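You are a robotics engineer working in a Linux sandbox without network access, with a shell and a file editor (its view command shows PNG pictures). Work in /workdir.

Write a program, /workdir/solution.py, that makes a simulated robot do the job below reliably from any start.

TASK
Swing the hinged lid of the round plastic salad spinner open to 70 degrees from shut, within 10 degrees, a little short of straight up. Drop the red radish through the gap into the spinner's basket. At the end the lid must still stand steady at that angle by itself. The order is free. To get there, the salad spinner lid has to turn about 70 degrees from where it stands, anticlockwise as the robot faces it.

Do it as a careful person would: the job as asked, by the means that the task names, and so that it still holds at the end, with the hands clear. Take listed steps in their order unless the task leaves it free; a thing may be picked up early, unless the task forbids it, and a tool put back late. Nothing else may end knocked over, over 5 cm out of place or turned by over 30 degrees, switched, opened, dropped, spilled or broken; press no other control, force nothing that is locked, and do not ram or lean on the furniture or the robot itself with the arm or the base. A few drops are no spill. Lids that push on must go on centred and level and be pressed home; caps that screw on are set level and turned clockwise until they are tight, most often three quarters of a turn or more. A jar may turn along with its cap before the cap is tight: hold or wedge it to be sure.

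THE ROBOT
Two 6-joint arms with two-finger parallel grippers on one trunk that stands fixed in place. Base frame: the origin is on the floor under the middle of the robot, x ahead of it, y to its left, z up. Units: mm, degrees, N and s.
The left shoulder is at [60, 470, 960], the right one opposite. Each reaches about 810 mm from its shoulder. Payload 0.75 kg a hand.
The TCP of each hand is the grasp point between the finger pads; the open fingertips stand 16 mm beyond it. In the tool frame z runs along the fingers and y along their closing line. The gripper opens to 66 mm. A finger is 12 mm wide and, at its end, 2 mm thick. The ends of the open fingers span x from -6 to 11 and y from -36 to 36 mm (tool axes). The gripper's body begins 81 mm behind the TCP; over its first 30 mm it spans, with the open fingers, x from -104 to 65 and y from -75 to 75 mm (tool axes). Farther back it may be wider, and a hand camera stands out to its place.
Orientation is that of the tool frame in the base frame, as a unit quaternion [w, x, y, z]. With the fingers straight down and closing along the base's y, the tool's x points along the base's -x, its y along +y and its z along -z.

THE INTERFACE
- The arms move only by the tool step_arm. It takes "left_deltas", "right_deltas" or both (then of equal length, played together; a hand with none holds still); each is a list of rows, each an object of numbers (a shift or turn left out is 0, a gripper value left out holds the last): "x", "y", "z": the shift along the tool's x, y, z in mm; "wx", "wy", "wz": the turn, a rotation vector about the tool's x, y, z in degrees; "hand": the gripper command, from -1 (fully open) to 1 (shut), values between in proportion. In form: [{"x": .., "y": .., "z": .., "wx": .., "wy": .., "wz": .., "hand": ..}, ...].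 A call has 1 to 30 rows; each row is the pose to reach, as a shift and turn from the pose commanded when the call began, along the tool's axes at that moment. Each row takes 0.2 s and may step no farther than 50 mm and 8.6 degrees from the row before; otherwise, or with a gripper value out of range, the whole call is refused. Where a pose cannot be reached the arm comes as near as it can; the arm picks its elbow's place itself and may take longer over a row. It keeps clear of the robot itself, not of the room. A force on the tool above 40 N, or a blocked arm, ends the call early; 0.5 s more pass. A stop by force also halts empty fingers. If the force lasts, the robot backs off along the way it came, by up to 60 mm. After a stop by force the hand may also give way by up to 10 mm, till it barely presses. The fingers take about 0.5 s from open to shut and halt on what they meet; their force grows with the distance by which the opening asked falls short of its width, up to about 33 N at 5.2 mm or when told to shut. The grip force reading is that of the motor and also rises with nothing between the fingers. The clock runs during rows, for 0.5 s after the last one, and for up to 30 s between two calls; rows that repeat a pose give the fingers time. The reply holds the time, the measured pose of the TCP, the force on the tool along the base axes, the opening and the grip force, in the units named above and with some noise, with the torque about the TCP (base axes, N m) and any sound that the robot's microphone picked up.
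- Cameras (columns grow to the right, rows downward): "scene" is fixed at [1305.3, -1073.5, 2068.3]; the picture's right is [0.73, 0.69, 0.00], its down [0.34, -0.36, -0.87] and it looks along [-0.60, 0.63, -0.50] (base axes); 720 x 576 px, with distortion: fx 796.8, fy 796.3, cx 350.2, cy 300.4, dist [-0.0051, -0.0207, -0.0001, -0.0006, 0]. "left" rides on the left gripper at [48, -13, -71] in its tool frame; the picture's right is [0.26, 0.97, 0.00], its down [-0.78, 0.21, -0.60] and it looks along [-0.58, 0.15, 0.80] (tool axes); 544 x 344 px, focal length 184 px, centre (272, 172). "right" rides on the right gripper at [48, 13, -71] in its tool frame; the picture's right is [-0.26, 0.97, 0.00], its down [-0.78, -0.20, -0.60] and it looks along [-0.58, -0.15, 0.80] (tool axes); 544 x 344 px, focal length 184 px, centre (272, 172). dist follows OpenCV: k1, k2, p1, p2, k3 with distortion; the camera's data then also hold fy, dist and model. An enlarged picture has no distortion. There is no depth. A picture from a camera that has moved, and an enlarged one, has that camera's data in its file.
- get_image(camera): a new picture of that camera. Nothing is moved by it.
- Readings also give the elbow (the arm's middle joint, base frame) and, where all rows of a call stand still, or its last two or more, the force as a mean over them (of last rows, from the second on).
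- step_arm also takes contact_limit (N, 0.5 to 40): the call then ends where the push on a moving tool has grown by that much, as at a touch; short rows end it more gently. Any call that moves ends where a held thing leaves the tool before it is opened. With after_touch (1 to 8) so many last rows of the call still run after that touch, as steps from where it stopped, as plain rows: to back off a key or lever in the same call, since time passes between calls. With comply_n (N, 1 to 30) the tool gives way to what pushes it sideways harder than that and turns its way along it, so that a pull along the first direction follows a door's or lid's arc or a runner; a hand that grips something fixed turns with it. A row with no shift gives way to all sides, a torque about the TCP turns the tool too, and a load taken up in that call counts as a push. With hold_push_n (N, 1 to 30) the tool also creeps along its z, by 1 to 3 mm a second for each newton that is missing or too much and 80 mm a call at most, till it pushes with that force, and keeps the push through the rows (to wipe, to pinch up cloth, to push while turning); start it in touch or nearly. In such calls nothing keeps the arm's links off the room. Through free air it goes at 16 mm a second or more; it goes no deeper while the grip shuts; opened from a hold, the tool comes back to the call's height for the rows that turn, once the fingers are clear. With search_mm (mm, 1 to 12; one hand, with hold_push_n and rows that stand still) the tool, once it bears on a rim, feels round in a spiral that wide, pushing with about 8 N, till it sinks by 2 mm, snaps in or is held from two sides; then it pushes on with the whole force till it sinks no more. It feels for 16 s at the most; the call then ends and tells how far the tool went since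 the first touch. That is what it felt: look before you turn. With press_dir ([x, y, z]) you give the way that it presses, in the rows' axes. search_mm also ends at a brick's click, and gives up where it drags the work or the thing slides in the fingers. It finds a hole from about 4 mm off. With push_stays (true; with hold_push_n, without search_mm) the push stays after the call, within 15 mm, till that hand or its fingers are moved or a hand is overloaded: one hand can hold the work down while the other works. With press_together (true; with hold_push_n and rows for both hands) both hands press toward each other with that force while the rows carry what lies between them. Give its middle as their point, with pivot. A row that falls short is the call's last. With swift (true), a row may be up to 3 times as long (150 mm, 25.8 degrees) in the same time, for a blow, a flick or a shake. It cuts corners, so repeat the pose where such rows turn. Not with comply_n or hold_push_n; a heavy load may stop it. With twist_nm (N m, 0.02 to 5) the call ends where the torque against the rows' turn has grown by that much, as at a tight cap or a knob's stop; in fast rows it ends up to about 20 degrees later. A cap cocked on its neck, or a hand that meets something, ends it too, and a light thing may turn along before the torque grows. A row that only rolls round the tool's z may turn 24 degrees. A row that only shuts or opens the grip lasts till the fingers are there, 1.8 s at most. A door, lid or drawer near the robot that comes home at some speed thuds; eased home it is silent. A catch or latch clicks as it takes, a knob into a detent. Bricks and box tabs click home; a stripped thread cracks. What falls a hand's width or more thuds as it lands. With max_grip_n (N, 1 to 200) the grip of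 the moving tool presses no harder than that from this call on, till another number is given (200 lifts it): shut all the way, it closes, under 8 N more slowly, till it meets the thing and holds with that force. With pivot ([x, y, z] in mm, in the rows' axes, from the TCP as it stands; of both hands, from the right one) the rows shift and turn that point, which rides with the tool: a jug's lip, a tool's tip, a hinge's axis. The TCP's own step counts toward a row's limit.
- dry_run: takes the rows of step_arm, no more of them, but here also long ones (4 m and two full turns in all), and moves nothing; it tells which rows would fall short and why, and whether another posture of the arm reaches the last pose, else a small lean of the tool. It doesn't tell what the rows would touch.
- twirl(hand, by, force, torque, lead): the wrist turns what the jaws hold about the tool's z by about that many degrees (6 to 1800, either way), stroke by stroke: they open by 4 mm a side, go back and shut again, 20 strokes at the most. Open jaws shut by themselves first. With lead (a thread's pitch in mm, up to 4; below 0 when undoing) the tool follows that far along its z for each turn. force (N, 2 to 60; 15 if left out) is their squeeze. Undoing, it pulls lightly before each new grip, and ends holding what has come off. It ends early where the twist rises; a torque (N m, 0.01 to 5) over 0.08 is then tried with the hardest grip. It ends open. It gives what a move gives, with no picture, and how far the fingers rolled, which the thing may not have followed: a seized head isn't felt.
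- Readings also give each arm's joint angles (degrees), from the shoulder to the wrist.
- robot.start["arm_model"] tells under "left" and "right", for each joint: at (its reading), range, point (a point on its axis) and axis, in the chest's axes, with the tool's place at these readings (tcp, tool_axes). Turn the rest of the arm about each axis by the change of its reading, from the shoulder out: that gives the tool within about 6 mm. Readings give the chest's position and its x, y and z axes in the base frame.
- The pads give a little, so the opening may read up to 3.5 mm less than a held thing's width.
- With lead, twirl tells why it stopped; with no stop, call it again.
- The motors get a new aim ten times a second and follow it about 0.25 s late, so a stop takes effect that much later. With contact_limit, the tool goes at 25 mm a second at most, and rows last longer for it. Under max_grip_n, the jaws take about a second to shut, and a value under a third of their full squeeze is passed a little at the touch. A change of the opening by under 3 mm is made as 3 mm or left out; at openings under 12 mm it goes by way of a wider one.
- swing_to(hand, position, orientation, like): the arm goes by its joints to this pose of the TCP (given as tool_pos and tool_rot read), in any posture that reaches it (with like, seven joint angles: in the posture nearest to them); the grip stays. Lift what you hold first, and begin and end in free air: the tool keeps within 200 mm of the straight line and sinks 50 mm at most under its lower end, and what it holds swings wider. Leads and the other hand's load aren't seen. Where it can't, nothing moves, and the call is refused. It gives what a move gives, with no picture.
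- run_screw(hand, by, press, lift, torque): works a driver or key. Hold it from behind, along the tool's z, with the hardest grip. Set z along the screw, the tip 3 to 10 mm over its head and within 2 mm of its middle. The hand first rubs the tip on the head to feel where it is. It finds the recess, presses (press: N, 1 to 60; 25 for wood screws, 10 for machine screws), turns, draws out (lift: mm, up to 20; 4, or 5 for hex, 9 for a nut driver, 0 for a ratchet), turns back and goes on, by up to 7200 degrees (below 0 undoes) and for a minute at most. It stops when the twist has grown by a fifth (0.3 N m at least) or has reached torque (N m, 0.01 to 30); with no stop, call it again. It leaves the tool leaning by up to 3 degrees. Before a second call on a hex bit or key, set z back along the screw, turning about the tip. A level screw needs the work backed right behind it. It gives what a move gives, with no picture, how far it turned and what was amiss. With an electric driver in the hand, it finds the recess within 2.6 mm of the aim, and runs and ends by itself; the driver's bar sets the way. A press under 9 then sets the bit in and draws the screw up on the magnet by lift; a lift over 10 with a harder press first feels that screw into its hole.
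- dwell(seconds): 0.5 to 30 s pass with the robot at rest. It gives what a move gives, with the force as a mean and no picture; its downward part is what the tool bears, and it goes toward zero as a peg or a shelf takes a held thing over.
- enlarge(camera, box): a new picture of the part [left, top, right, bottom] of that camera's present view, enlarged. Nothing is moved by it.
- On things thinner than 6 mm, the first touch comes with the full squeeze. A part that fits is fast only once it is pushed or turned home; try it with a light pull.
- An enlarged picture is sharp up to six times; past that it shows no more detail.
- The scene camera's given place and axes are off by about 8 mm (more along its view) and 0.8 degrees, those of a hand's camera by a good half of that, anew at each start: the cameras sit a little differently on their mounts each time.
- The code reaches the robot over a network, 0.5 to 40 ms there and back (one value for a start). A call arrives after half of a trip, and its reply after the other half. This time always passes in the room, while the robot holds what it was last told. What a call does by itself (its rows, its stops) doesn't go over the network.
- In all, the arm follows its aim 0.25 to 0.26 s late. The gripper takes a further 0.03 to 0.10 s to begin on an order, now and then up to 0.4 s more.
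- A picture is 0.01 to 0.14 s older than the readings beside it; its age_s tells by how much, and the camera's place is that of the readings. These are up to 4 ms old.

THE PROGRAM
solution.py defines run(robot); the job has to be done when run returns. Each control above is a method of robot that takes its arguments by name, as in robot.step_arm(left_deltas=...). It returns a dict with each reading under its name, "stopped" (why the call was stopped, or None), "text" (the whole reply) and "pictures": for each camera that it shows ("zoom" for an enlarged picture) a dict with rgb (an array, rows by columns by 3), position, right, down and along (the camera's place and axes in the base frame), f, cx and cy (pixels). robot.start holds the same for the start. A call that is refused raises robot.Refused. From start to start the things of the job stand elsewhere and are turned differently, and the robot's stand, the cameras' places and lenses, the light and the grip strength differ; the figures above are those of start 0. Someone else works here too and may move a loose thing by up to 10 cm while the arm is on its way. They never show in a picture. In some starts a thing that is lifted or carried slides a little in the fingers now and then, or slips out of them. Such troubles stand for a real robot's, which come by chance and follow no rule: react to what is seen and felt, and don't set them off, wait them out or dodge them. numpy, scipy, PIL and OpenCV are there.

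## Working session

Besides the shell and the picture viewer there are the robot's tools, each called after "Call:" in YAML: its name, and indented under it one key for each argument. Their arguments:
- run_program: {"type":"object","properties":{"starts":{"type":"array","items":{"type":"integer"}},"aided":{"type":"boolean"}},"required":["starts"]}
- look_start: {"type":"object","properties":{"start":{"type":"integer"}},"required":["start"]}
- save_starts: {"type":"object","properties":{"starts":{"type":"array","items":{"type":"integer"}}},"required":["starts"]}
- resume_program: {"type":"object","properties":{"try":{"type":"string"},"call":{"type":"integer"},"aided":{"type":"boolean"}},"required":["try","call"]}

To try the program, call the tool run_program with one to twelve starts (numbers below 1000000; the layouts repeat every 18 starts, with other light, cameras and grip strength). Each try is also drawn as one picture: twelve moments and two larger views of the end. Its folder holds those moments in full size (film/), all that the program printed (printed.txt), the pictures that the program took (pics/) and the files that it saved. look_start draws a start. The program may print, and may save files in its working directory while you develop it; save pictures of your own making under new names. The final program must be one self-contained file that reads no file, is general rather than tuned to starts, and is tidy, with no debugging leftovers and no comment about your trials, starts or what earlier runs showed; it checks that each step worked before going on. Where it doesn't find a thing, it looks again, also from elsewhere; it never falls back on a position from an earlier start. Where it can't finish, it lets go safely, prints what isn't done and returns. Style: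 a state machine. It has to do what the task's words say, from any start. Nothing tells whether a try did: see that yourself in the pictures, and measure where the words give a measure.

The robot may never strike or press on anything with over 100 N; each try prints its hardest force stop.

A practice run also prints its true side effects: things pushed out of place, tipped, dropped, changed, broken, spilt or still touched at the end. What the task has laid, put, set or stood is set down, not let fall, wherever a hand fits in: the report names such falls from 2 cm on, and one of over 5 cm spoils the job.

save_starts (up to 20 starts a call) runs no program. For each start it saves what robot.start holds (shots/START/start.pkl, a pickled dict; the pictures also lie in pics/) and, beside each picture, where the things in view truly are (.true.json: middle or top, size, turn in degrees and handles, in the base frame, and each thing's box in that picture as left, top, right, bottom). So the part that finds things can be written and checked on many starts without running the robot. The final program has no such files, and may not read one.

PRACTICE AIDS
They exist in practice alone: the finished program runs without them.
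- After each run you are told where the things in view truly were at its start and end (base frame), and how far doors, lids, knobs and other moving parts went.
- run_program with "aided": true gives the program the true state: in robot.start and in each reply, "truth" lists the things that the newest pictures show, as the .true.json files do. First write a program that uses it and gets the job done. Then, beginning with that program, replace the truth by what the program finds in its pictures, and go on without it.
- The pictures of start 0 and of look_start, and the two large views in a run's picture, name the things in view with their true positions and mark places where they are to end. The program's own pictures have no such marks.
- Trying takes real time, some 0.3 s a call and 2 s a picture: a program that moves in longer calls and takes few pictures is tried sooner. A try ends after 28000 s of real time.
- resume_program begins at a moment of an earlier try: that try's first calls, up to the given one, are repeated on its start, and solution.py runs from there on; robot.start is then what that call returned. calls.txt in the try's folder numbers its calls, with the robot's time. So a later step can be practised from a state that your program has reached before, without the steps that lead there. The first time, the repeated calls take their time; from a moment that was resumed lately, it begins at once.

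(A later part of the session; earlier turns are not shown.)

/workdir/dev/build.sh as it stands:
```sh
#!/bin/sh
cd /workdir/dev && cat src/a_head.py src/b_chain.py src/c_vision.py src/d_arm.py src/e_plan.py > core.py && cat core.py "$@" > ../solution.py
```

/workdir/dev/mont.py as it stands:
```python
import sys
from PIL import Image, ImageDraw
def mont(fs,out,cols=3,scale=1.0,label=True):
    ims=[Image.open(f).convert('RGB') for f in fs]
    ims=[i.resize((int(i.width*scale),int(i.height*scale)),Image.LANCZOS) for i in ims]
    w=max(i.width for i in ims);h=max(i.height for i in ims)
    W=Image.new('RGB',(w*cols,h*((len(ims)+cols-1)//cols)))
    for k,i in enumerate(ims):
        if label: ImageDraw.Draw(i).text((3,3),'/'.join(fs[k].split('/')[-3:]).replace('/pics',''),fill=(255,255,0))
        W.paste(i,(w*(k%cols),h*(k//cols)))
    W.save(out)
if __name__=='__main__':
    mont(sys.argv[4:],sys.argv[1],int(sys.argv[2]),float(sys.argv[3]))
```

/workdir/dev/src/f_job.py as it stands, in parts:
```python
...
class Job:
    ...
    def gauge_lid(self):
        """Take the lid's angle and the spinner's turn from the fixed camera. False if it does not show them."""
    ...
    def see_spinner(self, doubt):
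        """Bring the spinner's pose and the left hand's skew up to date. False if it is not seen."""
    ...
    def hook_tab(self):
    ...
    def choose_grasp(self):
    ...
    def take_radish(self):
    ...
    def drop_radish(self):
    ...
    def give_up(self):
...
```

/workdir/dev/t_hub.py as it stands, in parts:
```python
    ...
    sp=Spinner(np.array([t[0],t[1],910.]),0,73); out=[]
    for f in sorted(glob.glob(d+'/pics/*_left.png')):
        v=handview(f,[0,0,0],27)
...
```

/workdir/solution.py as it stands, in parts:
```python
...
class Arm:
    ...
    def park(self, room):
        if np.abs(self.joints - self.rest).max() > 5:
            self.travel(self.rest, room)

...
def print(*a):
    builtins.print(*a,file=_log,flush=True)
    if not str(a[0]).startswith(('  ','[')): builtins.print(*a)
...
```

```bash
cd /workdir/dev; ./build.sh src/f_job.py; cd ..; python3 -m pyflakes solution.py 2>&1 | head; python3 - <<'EOF'
import ast,re
src=open('/workdir/solution.py').read(); t=ast.parse(src)
names=[n.name for n in ast.walk(t) if isinstance(n,(ast.FunctionDef,ast.ClassDef))]
names+=[x.id for n in ast.walk(t) if isinstance(n,ast.Assign) for tt in n.targets for x in ast.walk(tt) if isinstance(x,ast.Name) and x.id.isupper()]
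names+=[(a.asname or a.name) for n in ast.walk(t) if isinstance(n,(ast.Import,ast.ImportFrom)) for a in n.names]
print('used once:',[n for n in set(names) if len(re.findall(r'\b'+n+r'\b',src))<2])
print(len(src.splitlines()),max(map(len,src.splitlines())))
EOF
grep -nE "open\(|truth|trace|pickle|json|practice|start [0-9]" solution.py; sed -n '/^# -* the job/,$p' solution.py
```

```text
python3.13: No module named pyflakes
used once: []
1294 116
619:    def is_open(self):
# ---------------------------------------------------------------- the job

class Job:
    """The states of the job. Each does one step, checks it and returns the state that comes next."""

    VISITS = {"decide": 40, "swing_lid": 24, "inspect_lid": 16, "recover": 8}
    USUAL_VISITS = 12

    def __init__(self, robot):
        self.robot = robot
        self.arms = self.left, self.right = Arm(robot, "left"), Arm(robot, "right")
        self.hand = self.left       # the arm at work
        self.spinner = None
        self.from_afar = None       # the shut spinner as the fixed camera places it
        self.lid_aim = LID_AIM
        self.hook = None            # set while the left hand is astride the lid
        self.radish = None
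        self.grasp_axes = None
        self.counter_felt = None    # height of the radish's middle where the working hand took it
        self.drop = None
        self.dropped = False

    def run(self):
        visits = Counter()
        state = self.find_spinner
        while state:
            name = state.__name__
            visits[name] += 1
            if visits[name] > self.VISITS.get(name, self.USUAL_VISITS):
                return self.give_up()
            try:
                state = state()
            except (Trouble, self.robot.Refused) as trouble:
                print(f"{name}: {trouble}")
                state = self.recover

    # ------------------------------------------------------------ helpers

    @property
    def room(self):
        return Room(self.spinner)

    @property
    def lid_is_set(self):
        return self.spinner is not None and LID_LOW <= self.spinner.angle <= LID_HIGH

    def use(self, arm):
        if arm is not self.hand:
            self.hand.park(self.room)
            self.hand = arm

    def scene(self):
        return View.of(self.robot.get_image(camera="scene")["pictures"]["scene"])

    def pictures_from(self, postures):
        for joints in postures:
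            self.hand.travel(joints, self.room)
            yield self.hand.look()

    def lookouts(self):
        """Pictures of the counter: from the fixed camera, then from each hand, raised and turned inward."""
        yield self.scene()
        for arm, inward in ((self.left, -1), (self.right, 1)):
            for heading, tilt in ((35, 30), (60, 30), (50, 10), (10, 25)):
                tcp = arm.chain.shoulder + turn(Z, inward * heading) @ [300, 0, 300]
                goal = arm.posture(tcp, tool_axes(inward * heading, tilt))
                if self.spinner:
                    self.use(arm)
                    arm.travel(goal, self.room)
                else:
                    arm.follow(arm.spaced([arm.joints, goal], 25.0))
                yield arm.look()
            yield self.scene()
            if not self.spinner:
                arm.follow(arm.spaced([arm.joints, arm.rest], 25.0))

    def gauge_lid(self):
        """Take the lid's angle and the spinner's turn from the fixed camera. False if it does not show them."""
        if self.from_afar is None:
            return False
        guess = replace(self.from_afar, yaw=self.spinner.yaw, angle=self.spinner.angle)
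        seen, _, match = refind_spinner(self.scene(), guess, (4, 4, 0.5, 3, 10, 0.01))
        if match < GOOD_MATCH + 0.1:
            return False
        self.spinner = replace(self.spinner, yaw=seen.yaw, angle=max(seen.angle, 0.0))
        return True

    def see_spinner(self, doubt):
        """Bring the spinner's pose and the left hand's skew up to date. False if it is not seen."""
        arm, view = self.left, self.left.look()
        if arm.holds_radish:
            covered = view.project(arm.tcp + corners(HELD - 12, HELD + 12) @ arm.axes.T)
            view = replace(view, blind=(*view.blind, covered))
        spinner, rotation, match = refind_spinner(view, self.spinner, doubt)
        if match >= GOOD_MATCH:
            self.spinner = replace(spinner, angle=max(spinner.angle, 0.0))
            arm.skew = rotation @ arm.skew
        return match >= GOOD_MATCH

    def expect_spinner(self, place_doubt=5.0, angle_doubt=1.0):
        """Look at the spinner from close by and make sure that it still stands where it did."""
        before = self.spinner
        if not self.see_spinner((*[place_doubt] * 3, place_doubt / 7, angle_doubt, 2)):
            raise Trouble("the lid is not seen from here")
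        if np.linalg.norm(self.spinner.foot - before.foot) > 25:
            raise Trouble("the spinner has moved")

    def radish_in(self, view, rise=0.0, doubt=12.0):
        """Where this picture shows the radish, lying so far above the counter and within reach; or None."""
        sightings = sorted(red_balls(view), key=lambda sighting: sighting.spread / sighting.distance)
        for sighting in sightings:
            place = sighting.at_level(self.room.counter + rise + RADISH_RADIUS, doubt)
            if place is not None and 150 < place[0] < Room.DEPTH and any(
                    np.linalg.norm(place - arm.chain.shoulder) < 800 for arm in self.arms):
                return place
        return None

    def radish_in_hand(self):
        """Where the hand's camera shows the radish between the fingers, in the tool frame; or None."""
        arm = self.hand
        for sighting in red_balls(arm.look(), between_fingers=True):
            place, ray = (sighting.place - arm.tcp) @ arm.axes, sighting.ray @ arm.axes
            if np.linalg.norm(place - HELD) < 25:
                return place + ray * (PAD_X - place[0]) / ray[0]
        return None

    def taker(self):
        """The arm to fetch the radish: the left one if it can do so with ease, for it has to drop it."""
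        for tight, arm in itertools.product((False, True), self.arms):
            if plan_grasp(arm, self.spinner, self.radish, tight) is not None:
                return arm
        return min(self.arms, key=lambda arm: np.linalg.norm(self.radish - arm.chain.shoulder))

    def expect_radish_held(self):
        if not self.hand.holds_radish:
            raise Trouble("the radish has left the fingers")

    # ------------------------------------------------------------ finding out how things stand

    def find_spinner(self):
        level = self.left.chain.shoulder[2] + 80
        for view in self.lookouts():
            spinner, _, match = find_shut_spinner(view, level, 4.0 if view.blind else 0.01)
            if match > 0.45:
                self.spinner, self.from_afar = spinner, None if view.blind else spinner
                return self.inspect_lid
        raise Trouble("the spinner is not in sight")

    def inspect_lid(self):
        """Measure the lid's angle and the spinner's place, with the fixed camera and the left hand's."""
        self.use(self.left)
        if self.spinner.angle < 30:
            views = itertools.product((35, 50), (200, 260), (15, 0, 30))
        else:
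            views = itertools.product((60, 70, 50), (220, 260), (50, 40, 30))
        target = (self.spinner.on_lid(Spinner.TOP * Z) * 2 + self.spinner.on_bowl(Spinner.RIM * Z)) / 3
        for joints in itertools.islice(viewpoints(self.left, self.room, target, views), 0, 8, 2):
            self.left.travel(joints, self.room)
            if self.see_spinner((25, 25, 25, 1, 1 if self.gauge_lid() else 3, 4)):
                return self.decide
        return self.find_spinner

    def decide(self):
        if self.hand.holds_radish:
            return self.carry_to_gap if self.lid_is_set and self.hand is self.left else self.set_radish_down
        if not self.lid_is_set:
            return self.hook_tab
        return self.finish if self.dropped else self.find_radish

    # ------------------------------------------------------------ the lid

    def hook_tab(self):
        self.use(self.left)
        arm, hook = self.left, plan_hook(self.left, self.spinner)
        arm.travel(arm.posture(*hook.pose(self.spinner, self.spinner.angle, 10, 70)), self.room)
        self.expect_spinner()
        arm.settle(*hook.pose(self.spinner, self.spinner.angle, 10, 35), tolerance=3.0)
        for _ in range(3):
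            self.expect_spinner()
            pose = hook.pose(self.spinner, self.spinner.angle, 10)
            if np.linalg.norm(arm.tcp - pose[0]) < 4:
                self.hook = hook
                return self.swing_lid
            arm.settle(*pose, tolerance=2.5)
        raise Trouble("the finger does not get under the tab")

    def swing_lid(self):
        """One leg of the lid's arc: the lower finger lifts it, or the upper one eases it down."""
        arm, hook = self.left, self.hook
        change = np.clip(self.lid_aim - self.spinner.angle, -20, 20)
        if abs(change) < 2:
            return self.let_go_of_lid
        slack = hook.gap if change < 0 else 0.0
        arc = np.linspace(hook.angle_of(self.spinner, arm.tcp), self.spinner.angle + change - slack, 5)
        with suppress(Halt):    # the picture tells how far the lid has come
            arm.slide([hook.pose(self.spinner, angle) for angle in arc[1:]], step=7.0)
        pushed = hook.angle_of(self.spinner, arm.tcp) + slack
        self.spinner = replace(self.spinner, angle=max(pushed, 0.0))
        self.expect_spinner(place_doubt=1.0, angle_doubt=4.0)
        if abs(self.spinner.angle - pushed) > 6:
            raise Trouble("the lid does not follow the finger")
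        return self.swing_lid if abs(self.lid_aim - self.spinner.angle) > 3 else self.let_go_of_lid

    def let_go_of_lid(self):
        """Take the finger off the tab, and draw it out only if the lid stays where it is."""
        arm, hook, angle = self.left, self.hook, self.spinner.angle
        arm.slide([hook.pose(self.spinner, angle, 20)], step=7.0)
        self.robot.dwell(seconds=3)
        self.expect_spinner(place_doubt=1.0, angle_doubt=4.0)
        if self.spinner.angle < angle - 2:
            if self.lid_aim + 2 > LID_HIGH:
                raise Trouble("the lid does not stand by itself")
            self.lid_aim += 2
            return self.swing_lid
        arm.slide([hook.pose(self.spinner, angle, 20, back) for back in (35, 70)])
        self.hook = None
        return self.inspect_lid

    # ------------------------------------------------------------ the radish

    def find_radish(self):
        for view in self.lookouts():
            self.radish = self.radish_in(view, doubt=20.0)
            if self.radish is not None:
                return self.check_basket if self.spinner.surrounds(self.radish) else self.approach_radish
        return self.check_basket

    def approach_radish(self):
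        """Look at the radish from above with the hand that is to take it."""
        self.use(self.taker())
        views = itertools.product((15, 25, 35, 45, 55), (170, 220), (0, 20, -20))
        postures = itertools.islice(viewpoints(self.hand, self.room, self.radish, views), 0, 4, 3)
        places = (self.radish_in(view) for view in self.pictures_from(postures))
        self.radish = next((place for place in places if place is not None), None)
        return self.find_radish if self.radish is None else self.choose_grasp

    def choose_grasp(self):
        if self.spinner.surrounds(self.radish):
            return self.check_basket
        for tight in (False, True):
            self.grasp_axes = plan_grasp(self.hand, self.spinner, self.radish, tight)
            if self.grasp_axes is not None:
                return self.reach_radish
        if self.taker() is self.hand:
            raise Trouble("neither hand can take the radish where it lies")
        return self.approach_radish

    def reach_radish(self):
        """Bring the open fingers round the radish, looking again after every move."""
        arm, axes = self.hand, self.grasp_axes
        arm.travel(arm.posture(*holding_pose(self.radish, axes, 70)), self.room)
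        for back, leeway in ((32, 1), (0, 1), (0, 1), (0, 1.2), (0, 1.6), (0, 2.2)):
            place = self.radish_in(arm.look(), doubt=8.0)
            if place is None:
                return self.find_radish
            moved, self.radish = np.linalg.norm(place - self.radish), place
            if moved > 20 or arm.solve(*holding_pose(place, axes)) is None:
                arm.back_off(50)
                return self.choose_grasp
            if np.linalg.norm(((place - arm.tcp) @ arm.axes - HELD) / [2.2, 4.5, 3.0]) < leeway:
                return self.take_radish
            arm.settle(*holding_pose(place, axes, back), tolerance=2.5 if back else 1.5)
        raise Trouble("the fingers do not get round the radish")

    def take_radish(self):
        arm = self.hand
        self.counter_felt = self.radish[2]
        arm.shut()
        held = self.radish_in_hand() if arm.holds_radish else None
        if held is None or not -7 < held[2] < TIP - 3.5:
            arm.let_go(70)
            return self.approach_radish
        self.counter_felt = (arm.tcp + arm.axes @ held)[2]
        arm.back_off(35)
        self.expect_radish_held()
        return self.decide

    def set_radish_down(self):
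        """Put the radish on the counter where both hands reach it."""
        arm = self.hand
        place = plan_handover(self.arms, self.spinner)
        axes = plan_grasp(arm, self.spinner, place)
        place[2] = self.counter_felt + 2
        arm.travel(arm.posture(*holding_pose(place, axes, 35)), self.room)
        self.expect_radish_held()
        held = self.radish_in_hand()
        place[2] += 0.0 if held is None else (axes @ (HELD - held))[2]
        arm.settle(*holding_pose(place, axes, 8), tolerance=3.0)
        arm.settle(*holding_pose(place, axes), tolerance=2.0)
        arm.let_go(70)
        self.radish = self.radish_in(arm.look())
        return self.approach_radish if self.lid_is_set and self.radish is not None else self.decide

    def carry_to_gap(self):
        """Bring the radish over the rim from the robot's side, where both hands can reach the counter."""
        arm = self.left
        self.drop = spot, axes, way = plan_drop(arm, self.spinner)
        entry = holding_pose(self.spinner.on_bowl(spot), axes, way)[0]
        for short in (150, 0):
            arm.travel(arm.posture(entry - short * unit(entry * [1, 1, 0]), axes), self.room)
            self.expect_radish_held()
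        return self.drop_radish

    def drop_radish(self):
        arm, (spot, axes, way) = self.left, self.drop
        hub = find_hub(arm.look(), self.spinner)
        shift = None if hub is None else hub - self.spinner.on_bowl(Spinner.FLOOR * Z)
        if shift is None or np.linalg.norm(shift) > 25:
            raise Trouble("the basket is not seen under the hand")
        place = self.spinner.on_bowl(spot) + 0.7 * shift    # the rest is put down to the wrist's skew
        arm.slide([holding_pose(place, axes, back) for back in (way / 2, 0)])
        arm.let_go(way)
        return self.check_basket

    def check_basket(self):
        """Look into the basket, from where the hand is and then from above, till the radish is seen."""
        self.use(self.left)
        views = ((55, 240, 30), (55, 280, 15), (55, 200, 30))
        postures = viewpoints(self.left, self.room, self.spinner.on_bowl(Spinner.FLOOR * Z), views, -150, 1.0)
        for view in itertools.chain([self.left.look()], self.pictures_from(postures)):
            self.radish = self.radish_in(view, rise=Spinner.FLOOR)
            if self.radish is not None:
                self.dropped = self.spinner.surrounds(self.radish)
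                return self.inspect_lid if self.dropped else self.approach_radish
        return self.find_radish

    # ------------------------------------------------------------ the end, and what goes wrong

    def finish(self):
        """See that the lid stays put, and take the hands away."""
        angle = self.spinner.angle
        self.robot.dwell(seconds=5)
        self.expect_spinner(angle_doubt=3.0)
        if abs(self.spinner.angle - angle) > 1.5 or not self.lid_is_set:
            return self.decide
        self.left.park(self.room)
        print(f"Done: the lid stands at {self.spinner.angle:.0f} degrees and the radish lies in the basket.")
        return None

    def withdraw(self):
        """Get the working hand into free air; a lid that it bears is first laid down."""
        arm, hook, self.hook = self.hand, self.hook, None
        if hook and self.spinner.angle < LID_LOW:
            arc = np.linspace(hook.angle_of(self.spinner, arm.tcp), -2, 9)
            if abs(arc[0] - self.spinner.angle) < 6:
                arm.slide([hook.pose(self.spinner, angle) for angle in arc[1:]], step=7.0)
                self.spinner = replace(self.spinner, angle=0.0)
        if self.spinner and arm.clearance(arm.joints, self.room) < 30:
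            arm.back_off(70)
        if not arm.holds_radish:
            arm.release()

    def recover(self):
        self.withdraw()
        if self.spinner is None:
            return self.find_spinner
        return self.decide if self.hand is self.right and self.hand.holds_radish else self.inspect_lid

    def give_up(self):
        steps = [self.withdraw]
        if self.hand.holds_radish:
            steps.append(self.set_radish_down)
        if self.spinner:
            steps.append(lambda: self.hand.park(self.room))
        for step in steps:
            with suppress(Trouble, self.robot.Refused):
                step()
        if not self.lid_is_set:
            print("Not done: the lid does not stand at about 70 degrees.")
        if not self.dropped:
            print("Not done: the radish was not seen in the basket.")
        if self.lid_is_set and self.dropped:
            print("Not done: the last check of the lid could not be made.")


def run(robot):
    Job(robot).run()
```

```bash
cd /workdir/dev; python3 - <<'EOF'
def sub(p, pairs):
    s=open(p).read()
    for a,b in pairs:
        assert s.count(a)==1,(p,a,s.count(a))
        s=s.replace(a,b)
    open(p,'w').write(s)
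sub('src/f_job.py',[
('''            if self.see_spinner((25, 25, 25, 1, 1 if self.gauge_lid() else 3, 4)):
''','''            gauged = self.gauge_lid()
            if self.see_spinner((25, 25, 25, 1, 1 if gauged else 3, 4)):
'''),
('''        self.left.park(self.room)
        print(f"Done''','''        self.left.park(self.room)
        if self.gauge_lid() and not self.lid_is_set:
            return self.inspect_lid
        print(f"Done'''),
('''    def choose_grasp(self):
''','''    def choose_grasp(self):
        """Settle how the working hand takes the radish, or leave it to the other one."""
'''),
('''    def take_radish(self):
''','''    def take_radish(self):
        """Shut the fingers, and lift only if the radish sits well between the pads."""
'''),
('''    def drop_radish(self):
''','''    def drop_radish(self):
        """Go in through the gap and let the radish fall from low over the basket's floor."""
'''),
('''    def hook_tab(self):
''','''    def hook_tab(self):
        """Bring the open left hand astride the lid's edge, with one finger under the tab."""
'''),
('''    def give_up(self):
''','''    def give_up(self):
        """Let go of the lid and the radish, take the hand away and tell what is left undone."""
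'''),
])
EOF
./build.sh src/f_job.py; cd ..; python3 -c "import solution"; rm -rf __pycache__; md5sum solution.py
```

```text
bc05a9bf35a327b80d63cf7d35e9457f  solution.py
```

Call:
run_program:
  starts: [108,109,110,111,112,113,114,115,116]

```text
start 108: the program ran to its end; ended at 114 s after 53 calls; force stops 0; side effects: none; picture: runs/018_start108/film.png
truly, at the start (base frame, mm): salad spinner lid middle [530.0, 200.0, 1039.0], turned to -0.0 degrees (shut 0.0, open 100.0); radish middle [343.0, -13.0, 924.0], turned 8.0 degrees; walnut middle [265.0, 450.0, 925.0], turned -90.0 degrees; salad spinner crank middle [579.0, 200.0, 1082.0], turned to 0.0 degrees (shut 0.0, open 360.0); salad spinner middle [530.0, 211.0, 970.0], turned 0.0 degrees; spinner basket middle [530.0, 200.0, 953.0], turned to 0.0 degrees (shut 0.0, open 360.0)
truly, at the end (base frame, mm): salad spinner lid middle [531.0, 296.0, 1159.0], turned to 74.1 degrees (shut 0.0, open 100.0); radish middle [535.0, 206.0, 937.0], turned 111.0 degrees; spinner basket top [529.0, 201.0, 924.0], turned 0.0 degrees; walnut middle [265.0, 450.0, 925.0], turned -90.0 degrees; salad spinner middle [529.0, 212.0, 970.0], turned -1.0 degrees; spinner basket middle [529.0, 201.0, 953.0], turned to -1.3 degrees (shut 0.0, open 360.0)
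truly, parts that move: salad spinner lid turns from 0 (shut) to 100 (open) degrees: -0 at the start, -0 to 74.3 on the way, 74.1 at the end; salad spinner crank turns from 0 (shut) to 360 (open) degrees: 0 at the start, -57.7 to 0 on the way, -57.7 at the end; spinner basket turns from 0 (shut) to 360 (open) degrees: 0 at the start, 0 to 0.2 on the way, 0.2 at the end; peninsula outer top drawer slides from 0 (shut) to 420 (open) mm: 0 at the start, 0 to 0 on the way, 0 at the end; dining lamp switch turns from 0 (shut) to 12 (open) degrees: 12 at the start, 12 to 12 on the way, 12 at the end; peninsula outer second drawer slides from 0 (shut) to 420 (open) mm: 0 at the start, 0 to 0 on the way, 0 at the end; spinner basket turns from 0 (shut) to 360 (open) degrees: 0.2 at the start, -1.7 to 0.2 on the way, -1.3 at the end
Done: the lid stands at 74 degrees and the radish lies in the basket.

start 109: the program ran to its end; ended at 124 s after 60 calls; force stops 0; side effects: none; picture: runs/018_start109/film.png
truly, at the start (base frame, mm): salad spinner lid middle [530.0, 150.0, 1039.0], turned to -0.0 degrees (shut 0.0, open 100.0); radish middle [289.0, -164.0, 924.0], turned 162.0 degrees; walnut middle [400.0, 348.0, 925.0], turned -90.0 degrees; salad spinner crank middle [579.0, 150.0, 1082.0], turned to 0.0 degrees (shut 0.0, open 360.0); salad spinner middle [530.0, 161.0, 970.0], turned 0.0 degrees; spinner basket middle [530.0, 150.0, 953.0], turned to 0.0 degrees (shut 0.0, open 360.0)
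truly, at the end (base frame, mm): salad spinner lid middle [530.0, 245.0, 1159.0], turned to 73.6 degrees (shut 0.0, open 100.0); radish middle [552.0, 140.0, 937.0], turned 101.0 degrees; spinner basket top [529.0, 151.0, 924.0], turned -1.0 degrees; walnut middle [400.0, 348.0, 925.0], turned -90.0 degrees; salad spinner crank middle [557.0, 297.0, 1131.0], turned to -57.6 degrees (shut 0.0, open 360.0); salad spinner middle [529.0, 162.0, 970.0], turned -1.0 degrees; spinner basket middle [529.0, 151.0, 953.0], turned to 0.3 degrees (shut 0.0, open 360.0)
truly, parts that move: salad spinner lid turns from 0 (shut) to 100 (open) degrees: -0 at the start, -0 to 73.7 on the way, 73.6 at the end; salad spinner crank turns from 0 (shut) to 360 (open) degrees: 0 at the start, -57.6 to 0 on the way, -57.6 at the end; spinner basket turns from 0 (shut) to 360 (open) degrees: 0 at the start, 0 to 0.1 on the way, 0.1 at the end; spinner basket turns from 0 (shut) to 360 (open) degrees: 0 at the start, 0 to 0.1 on the way, 0.1 at the end; dining lamp switch turns from 0 (shut) to 12 (open) degrees: 12 at the start, 12 to 12 on the way, 12 at the end; spinner basket turns from 0 (shut) to 360 (open) degrees: 0.1 at the start, 0.1 to 0.3 on the way, 0.3 at the end; peninsula outer top drawer slides from 0 (shut) to 420 (open) mm: 0 at the start, 0 to 0 on the way, 0 at the end
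Done: the lid stands at 73 degrees and the radish lies in the basket.

start 110: the program ran to its end; ended at 169 s after 92 calls; force stops 0; side effects: none; picture: runs/018_start110/film.png
truly, at the start (base frame, mm): salad spinner lid middle [530.0, 150.0, 1039.0], turned to -0.0 degrees (shut 0.0, open 100.0); radish middle [517.0, -34.0, 924.0], turned 75.0 degrees; walnut middle [587.0, 400.0, 925.0], turned -90.0 degrees; salad spinner crank middle [579.0, 150.0, 1082.0], turned to 0.0 degrees (shut 0.0, open 360.0); salad spinner middle [530.0, 161.0, 970.0], turned 0.0 degrees; spinner basket middle [530.0, 150.0, 953.0], turned to 0.0 degrees (shut 0.0, open 360.0)
truly, at the end (base frame, mm): salad spinner lid middle [530.0, 240.0, 1158.0], turned to 71.5 degrees (shut 0.0, open 100.0); radish middle [555.0, 169.0, 937.0], turned 33.0 degrees; walnut middle [587.0, 400.0, 925.0], turned -90.0 degrees; salad spinner middle [529.0, 162.0, 970.0], turned -1.0 degrees; spinner basket middle [529.0, 151.0, 953.0], turned to 0.1 degrees (shut 0.0, open 360.0)
truly, parts that move: salad spinner lid turns from 0 (shut) to 100 (open) degrees: -0 at the start, -0 to 71.6 on the way, 71.5 at the end; salad spinner crank turns from 0 (shut) to 360 (open) degrees: 0 at the start, -57.1 to 0 on the way, -57.1 at the end; spinner basket turns from 0 (shut) to 360 (open) degrees: 0 at the start, 0 to 0.1 on the way, 0.1 at the end; peninsula inner top drawer slides from 0 (shut) to 420 (open) mm: 0 at the start, 0 to 0 on the way, 0 at the end; peninsula outer top drawer slides from 0 (shut) to 420 (open) mm: 0 at the start, 0 to 0 on the way, 0 at the end; spinner basket turns from 0 (shut) to 360 (open) degrees: 0 at the start, 0 to 0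 on the way, -0 at the end; dining lamp switch turns from 0 (shut) to 12 (open) degrees: 12 at the start, 12 to 12 on the way, 12 at the end; spinner basket turns from 0 (shut) to 360 (open) degrees: 0.1 at the start, 0.1 to 0.1 on the way, 0.1 at the end
Done: the lid stands at 72 degrees and the radish lies in the basket.

start 111: the program ran to its end; ended at 143 s after 75 calls; force stops 0; side effects: none; picture: runs/018_start111/film.png
truly, at the start (base frame, mm): salad spinner lid middle [530.0, 200.0, 1039.0], turned to -0.0 degrees (shut 0.0, open 100.0); radish middle [431.0, -87.0, 924.0], turned 66.0 degrees; walnut middle [485.0, 450.0, 925.0], turned -90.0 degrees; salad spinner crank middle [579.0, 200.0, 1082.0], turned to 0.0 degrees (shut 0.0, open 360.0); salad spinner middle [530.0, 211.0, 970.0], turned 0.0 degrees; spinner basket middle [530.0, 200.0, 953.0], turned to 0.0 degrees (shut 0.0, open 360.0)
truly, at the end (base frame, mm): salad spinner lid middle [531.0, 298.0, 1159.0], turned to 73.6 degrees (shut 0.0, open 100.0); radish middle [519.0, 201.0, 937.0], turned -71.0 degrees; walnut middle [485.0, 450.0, 925.0], turned -90.0 degrees; salad spinner middle [527.0, 215.0, 970.0], turned -2.0 degrees; spinner basket middle [527.0, 204.0, 953.0], turned to 0.4 degrees (shut 0.0, open 360.0)
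truly, parts that move: salad spinner lid turns from 0 (shut) to 100 (open) degrees: -0 at the start, -0 to 73.6 on the way, 73.6 at the end; salad spinner crank turns from 0 (shut) to 360 (open) degrees: 0 at the start, -57.6 to 0 on the way, -57.6 at the end; spinner basket turns from 0 (shut) to 360 (open) degrees: 0 at the start, 0 to 0.4 on the way, 0.4 at the end; peninsula outer top drawer slides from 0 (shut) to 420 (open) mm: 0 at the start, 0 to 0 on the way, 0 at the end; dining lamp switch turns from 0 (shut) to 12 (open) degrees: 12 at the start, 12 to 12 on the way, 12 at the end; peninsula inner top drawer slides from 0 (shut) to 420 (open) mm: 0 at the start, 0 to 0 on the way, 0 at the end; peninsula outer second drawer slides from 0 (shut) to 420 (open) mm: 0 at the start, 0 to 0 on the way, 0 at the end; spinner basket turns from 0 (shut) to 360 (open) degrees: 0.4 at the start, 0.4 to 0.4 on the way, 0.4 at the end
Done: the lid stands at 73 degrees and the radish lies in the basket.

start 112: the program ran to its end; ended at 117 s after 56 calls; force stops 0; side effects: none; picture: runs/018_start112/film.png
truly, at the start (base frame, mm): salad spinner lid middle [580.0, 200.0, 1039.0], turned to -0.0 degrees (shut 0.0, open 100.0); radish middle [459.0, -8.0, 924.0], turned -109.0 degrees; walnut middle [481.0, 450.0, 925.0], turned -90.0 degrees; salad spinner crank middle [629.0, 200.0, 1082.0], turned to 0.0 degrees (shut 0.0, open 360.0); salad spinner middle [580.0, 211.0, 970.0], turned 0.0 degrees; spinner basket middle [580.0, 200.0, 953.0], turned to 0.0 degrees (shut 0.0, open 360.0)
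truly, at the end (base frame, mm): salad spinner lid middle [580.0, 296.0, 1159.0], turned to 73.9 degrees (shut 0.0, open 100.0); radish middle [601.0, 197.0, 937.0], turned -68.0 degrees; spinner basket top [578.0, 201.0, 924.0], turned -2.0 degrees; walnut middle [481.0, 450.0, 925.0], turned -90.0 degrees; salad spinner crank middle [608.0, 348.0, 1131.0], turned to -57.6 degrees (shut 0.0, open 360.0); salad spinner middle [578.0, 213.0, 970.0], turned -1.0 degrees; spinner basket middle [578.0, 201.0, 953.0], turned to 0.3 degrees (shut 0.0, open 360.0)
truly, parts that move: salad spinner lid turns from 0 (shut) to 100 (open) degrees: -0 at the start, -0 to 73.9 on the way, 73.9 at the end; salad spinner crank turns from 0 (shut) to 360 (open) degrees: 0 at the start, -57.6 to 0 on the way, -57.6 at the end; spinner basket turns from 0 (shut) to 360 (open) degrees: 0 at the start, 0 to 0.3 on the way, 0.3 at the end; peninsula outer top drawer slides from 0 (shut) to 420 (open) mm: 0 at the start, 0 to 0 on the way, 0 at the end; spinner basket turns from 0 (shut) to 360 (open) degrees: 0 at the start, 0 to 0 on the way, 0 at the end; dining lamp switch turns from 0 (shut) to 12 (open) degrees: 12 at the start, 12 to 12 on the way, 12 at the end; spinner basket turns from 0 (shut) to 360 (open) degrees: 0.3 at the start, 0.3 to 0.3 on the way, 0.3 at the end; peninsula outer second drawer slides from 0 (shut) to 420 (open) mm: 0 at the start, 0 to 0 on the way, 0 at the end
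Done: the lid stands at 74 degrees and the radish lies in the basket.

start 113: the program ran to its end; ended at 118 s after 56 calls; force stops 0; side effects: none; picture: runs/018_start113/film.png
truly, at the start (base frame, mm): salad spinner lid middle [580.0, 150.0, 1039.0], turned to -0.0 degrees (shut 0.0, open 100.0); radish middle [346.0, -64.0, 924.0], turned -71.0 degrees; walnut middle [450.0, 472.0, 925.0], turned -90.0 degrees
truly, at the end (base frame, mm): salad spinner lid middle [580.0, 243.0, 1159.0], turned to 73.1 degrees (shut 0.0, open 100.0); radish middle [627.0, 153.0, 937.0], turned -11.0 degrees; spinner basket top [580.0, 150.0, 924.0], turned 0.0 degrees; walnut middle [450.0, 472.0, 925.0], turned -90.0 degrees; salad spinner crank middle [607.0, 296.0, 1131.0], turned to -57.6 degrees (shut 0.0, open 360.0)
truly, parts that move: salad spinner lid turns from 0 (shut) to 100 (open) degrees: -0 at the start, -0 to 73.3 on the way, 73.1 at the end; salad spinner crank turns from 0 (shut) to 360 (open) degrees: 0 at the start, -57.6 to 0 on the way, -57.6 at the end; spinner basket turns from 0 (shut) to 360 (open) degrees: 0 at the start, 0 to 0 on the way, -0 at the end; peninsula outer top drawer slides from 0 (shut) to 420 (open) mm: 0 at the start, 0 to 0 on the way, 0 at the end; spinner basket turns from 0 (shut) to 360 (open) degrees: -0 at the start, -0 to -0 on the way, -0 at the end; dining lamp switch turns from 0 (shut) to 12 (open) degrees: 12 at the start, 12 to 12 on the way, 12 at the end; peninsula outer second drawer slides from 0 (shut) to 420 (open) mm: 0 at the start, 0 to 0 on the way, 0 at the end
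Done: the lid stands at 72 degrees and the radish lies in the basket.

start 114: the program ran to its end; ended at 164 s after 87 calls; force stops 0; side effects: none; picture: runs/018_start114/film.png
truly, at the start (base frame, mm): salad spinner lid middle [530.0, 150.0, 1039.0], turned to -0.0 degrees (shut 0.0, open 100.0); radish middle [309.0, -171.0, 924.0], turned -101.0 degrees; spinner basket top [530.0, 150.0, 924.0], turned 0.0 degrees; walnut middle [314.0, 400.0, 925.0], turned -90.0 degrees; salad spinner crank middle [579.0, 150.0, 1082.0], turned to 0.0 degrees (shut 0.0, open 360.0); salad spinner middle [530.0, 161.0, 970.0], turned 0.0 degrees; spinner basket middle [530.0, 150.0, 953.0], turned to 0.0 degrees (shut 0.0, open 360.0)
truly, at the end (base frame, mm): salad spinner lid middle [530.0, 246.0, 1160.0], turned to 74.8 degrees (shut 0.0, open 100.0); radish middle [571.0, 135.0, 937.0], turned -6.0 degrees; walnut middle [314.0, 400.0, 925.0], turned -90.0 degrees; salad spinner middle [530.0, 162.0, 970.0], turned 0.0 degrees; spinner basket middle [530.0, 150.0, 953.0], turned to -1.0 degrees (shut 0.0, open 360.0)
truly, parts that move: salad spinner lid turns from 0 (shut) to 100 (open) degrees: -0 at the start, -0 to 74.9 on the way, 74.8 at the end; salad spinner crank turns from 0 (shut) to 360 (open) degrees: 0 at the start, -57.8 to 0 on the way, -57.8 at the end; spinner basket turns from 0 (shut) to 360 (open) degrees: 0 at the start, -1 to 0 on the way, -1 at the end; peninsula outer top drawer slides from 0 (shut) to 420 (open) mm: 0 at the start, 0 to 0 on the way, 0 at the end; dining lamp switch turns from 0 (shut) to 12 (open) degrees: 12 at the start, 12 to 12 on the way, 12 at the end; spinner basket turns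 from 0 (shut) to 360 (open) degrees: -0 at the start, -1 to -0 on the way, -1 at the end; peninsula inner top drawer slides from 0 (shut) to 420 (open) mm: 0 at the start, 0 to 0 on the way, 0 at the end
Done: the lid stands at 74 degrees and the radish lies in the basket.

start 115: the program ran to its end; ended at 156 s after 81 calls; force stops 0; side effects: none; picture: runs/018_start115/film.png
truly, at the start (base frame, mm): salad spinner lid middle [530.0, 200.0, 1039.0], turned to -0.0 degrees (shut 0.0, open 100.0); radish middle [409.0, -158.0, 924.0], turned -147.0 degrees; walnut middle [332.0, 450.0, 925.0], turned -90.0 degrees; salad spinner crank middle [579.0, 200.0, 1082.0], turned to 0.0 degrees (shut 0.0, open 360.0); salad spinner middle [530.0, 211.0, 970.0], turned 0.0 degrees; spinner basket middle [530.0, 200.0, 953.0], turned to 0.0 degrees (shut 0.0, open 360.0)
truly, at the end (base frame, mm): salad spinner lid middle [530.0, 295.0, 1159.0], turned to 73.1 degrees (shut 0.0, open 100.0); radish middle [523.0, 203.0, 937.0], turned 3.0 degrees; walnut middle [332.0, 450.0, 925.0], turned -90.0 degrees; salad spinner crank middle [558.0, 347.0, 1131.0], turned to -57.4 degrees (shut 0.0, open 360.0); salad spinner middle [528.0, 213.0, 970.0], turned -1.0 degrees; spinner basket middle [528.0, 202.0, 953.0], turned to 0.2 degrees (shut 0.0, open 360.0)
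truly, parts that move: salad spinner lid turns from 0 (shut) to 100 (open) degrees: -0 at the start, -0 to 73.1 on the way, 73.1 at the end; salad spinner crank turns from 0 (shut) to 360 (open) degrees: 0 at the start, -57.4 to 0 on the way, -57.4 at the end; spinner basket turns from 0 (shut) to 360 (open) degrees: 0 at the start, 0 to 0.2 on the way, 0.2 at the end; peninsula outer top drawer slides from 0 (shut) to 420 (open) mm: 0 at the start, 0 to 0 on the way, 0 at the end; dining lamp switch turns from 0 (shut) to 12 (open) degrees: 12 at the start, 12 to 12 on the way, 12 at the end; peninsula inner top drawer slides from 0 (shut) to 420 (open) mm: 0 at the start, 0 to 0 on the way, 0 at the end; spinner basket turns from 0 (shut) to 360 (open) degrees: 0.2 at the start, 0.2 to 0.2 on the way, 0.2 at the end
Done: the lid stands at 74 degrees and the radish lies in the basket.

start 116: the program ran to its end; ended at 130 s after 70 calls; force stops 0; side effects: none; picture: runs/018_start116/film.png
truly, at the start (base frame, mm): salad spinner lid middle [530.0, 200.0, 1039.0], turned to -0.0 degrees (shut 0.0, open 100.0); radish middle [414.0, 47.0, 924.0], turned -14.0 degrees; walnut middle [488.0, 450.0, 925.0], turned -90.0 degrees; salad spinner crank middle [579.0, 200.0, 1082.0], turned to 0.0 degrees (shut 0.0, open 360.0); salad spinner middle [530.0, 211.0, 970.0], turned 0.0 degrees; spinner basket middle [530.0, 200.0, 953.0], turned to 0.0 degrees (shut 0.0, open 360.0)
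truly, at the end (base frame, mm): salad spinner lid middle [530.0, 294.0, 1159.0], turned to 73.8 degrees (shut 0.0, open 100.0); radish middle [599.0, 202.0, 937.0], turned 168.0 degrees; walnut middle [488.0, 450.0, 925.0], turned -90.0 degrees; salad spinner middle [530.0, 212.0, 970.0], turned 0.0 degrees; spinner basket middle [530.0, 200.0, 953.0], turned to -0.1 degrees (shut 0.0, open 360.0)
truly, parts that move: salad spinner lid turns from 0 (shut) to 100 (open) degrees: -0 at the start, -0 to 73.8 on the way, 73.8 at the end; salad spinner crank turns from 0 (shut) to 360 (open) degrees: 0 at the start, -57.5 to 0 on the way, -57.5 at the end; spinner basket turns from 0 (shut) to 360 (open) degrees: 0 at the start, -0.1 to 0 on the way, -0.1 at the end; dining lamp switch turns from 0 (shut) to 12 (open) degrees: 12 at the start, 12 to 12 on the way, 12 at the end; spinner basket turns from 0 (shut) to 360 (open) degrees: 0 at the start, -0.1 to 0 on the way, -0.1 at the end
Done: the lid stands at 73 degrees and the radish lies in the basket.
```

```bash
cd /workdir/runs; cat 018_start116/printed.txt; ls 018_start116/pics/*left.png | sed -e 's/.*pics.//;s/_left.png//' | tr '\n' ' '; python3 /workdir/dev/mont.py /tmp/m116.png 4 0.72 $(ls 018_start116/pics/*left.png | tail -14 | head -12) $(ls 018_start108/pics/*left.png | tail -6 | head -4)
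```

```text
Done: the lid stands at 73 degrees and the radish lies in the basket.
000 004 008 011 013 016 018 021 023 027 034 037 040 047 053 060 064 067 072 077 081 084 
```

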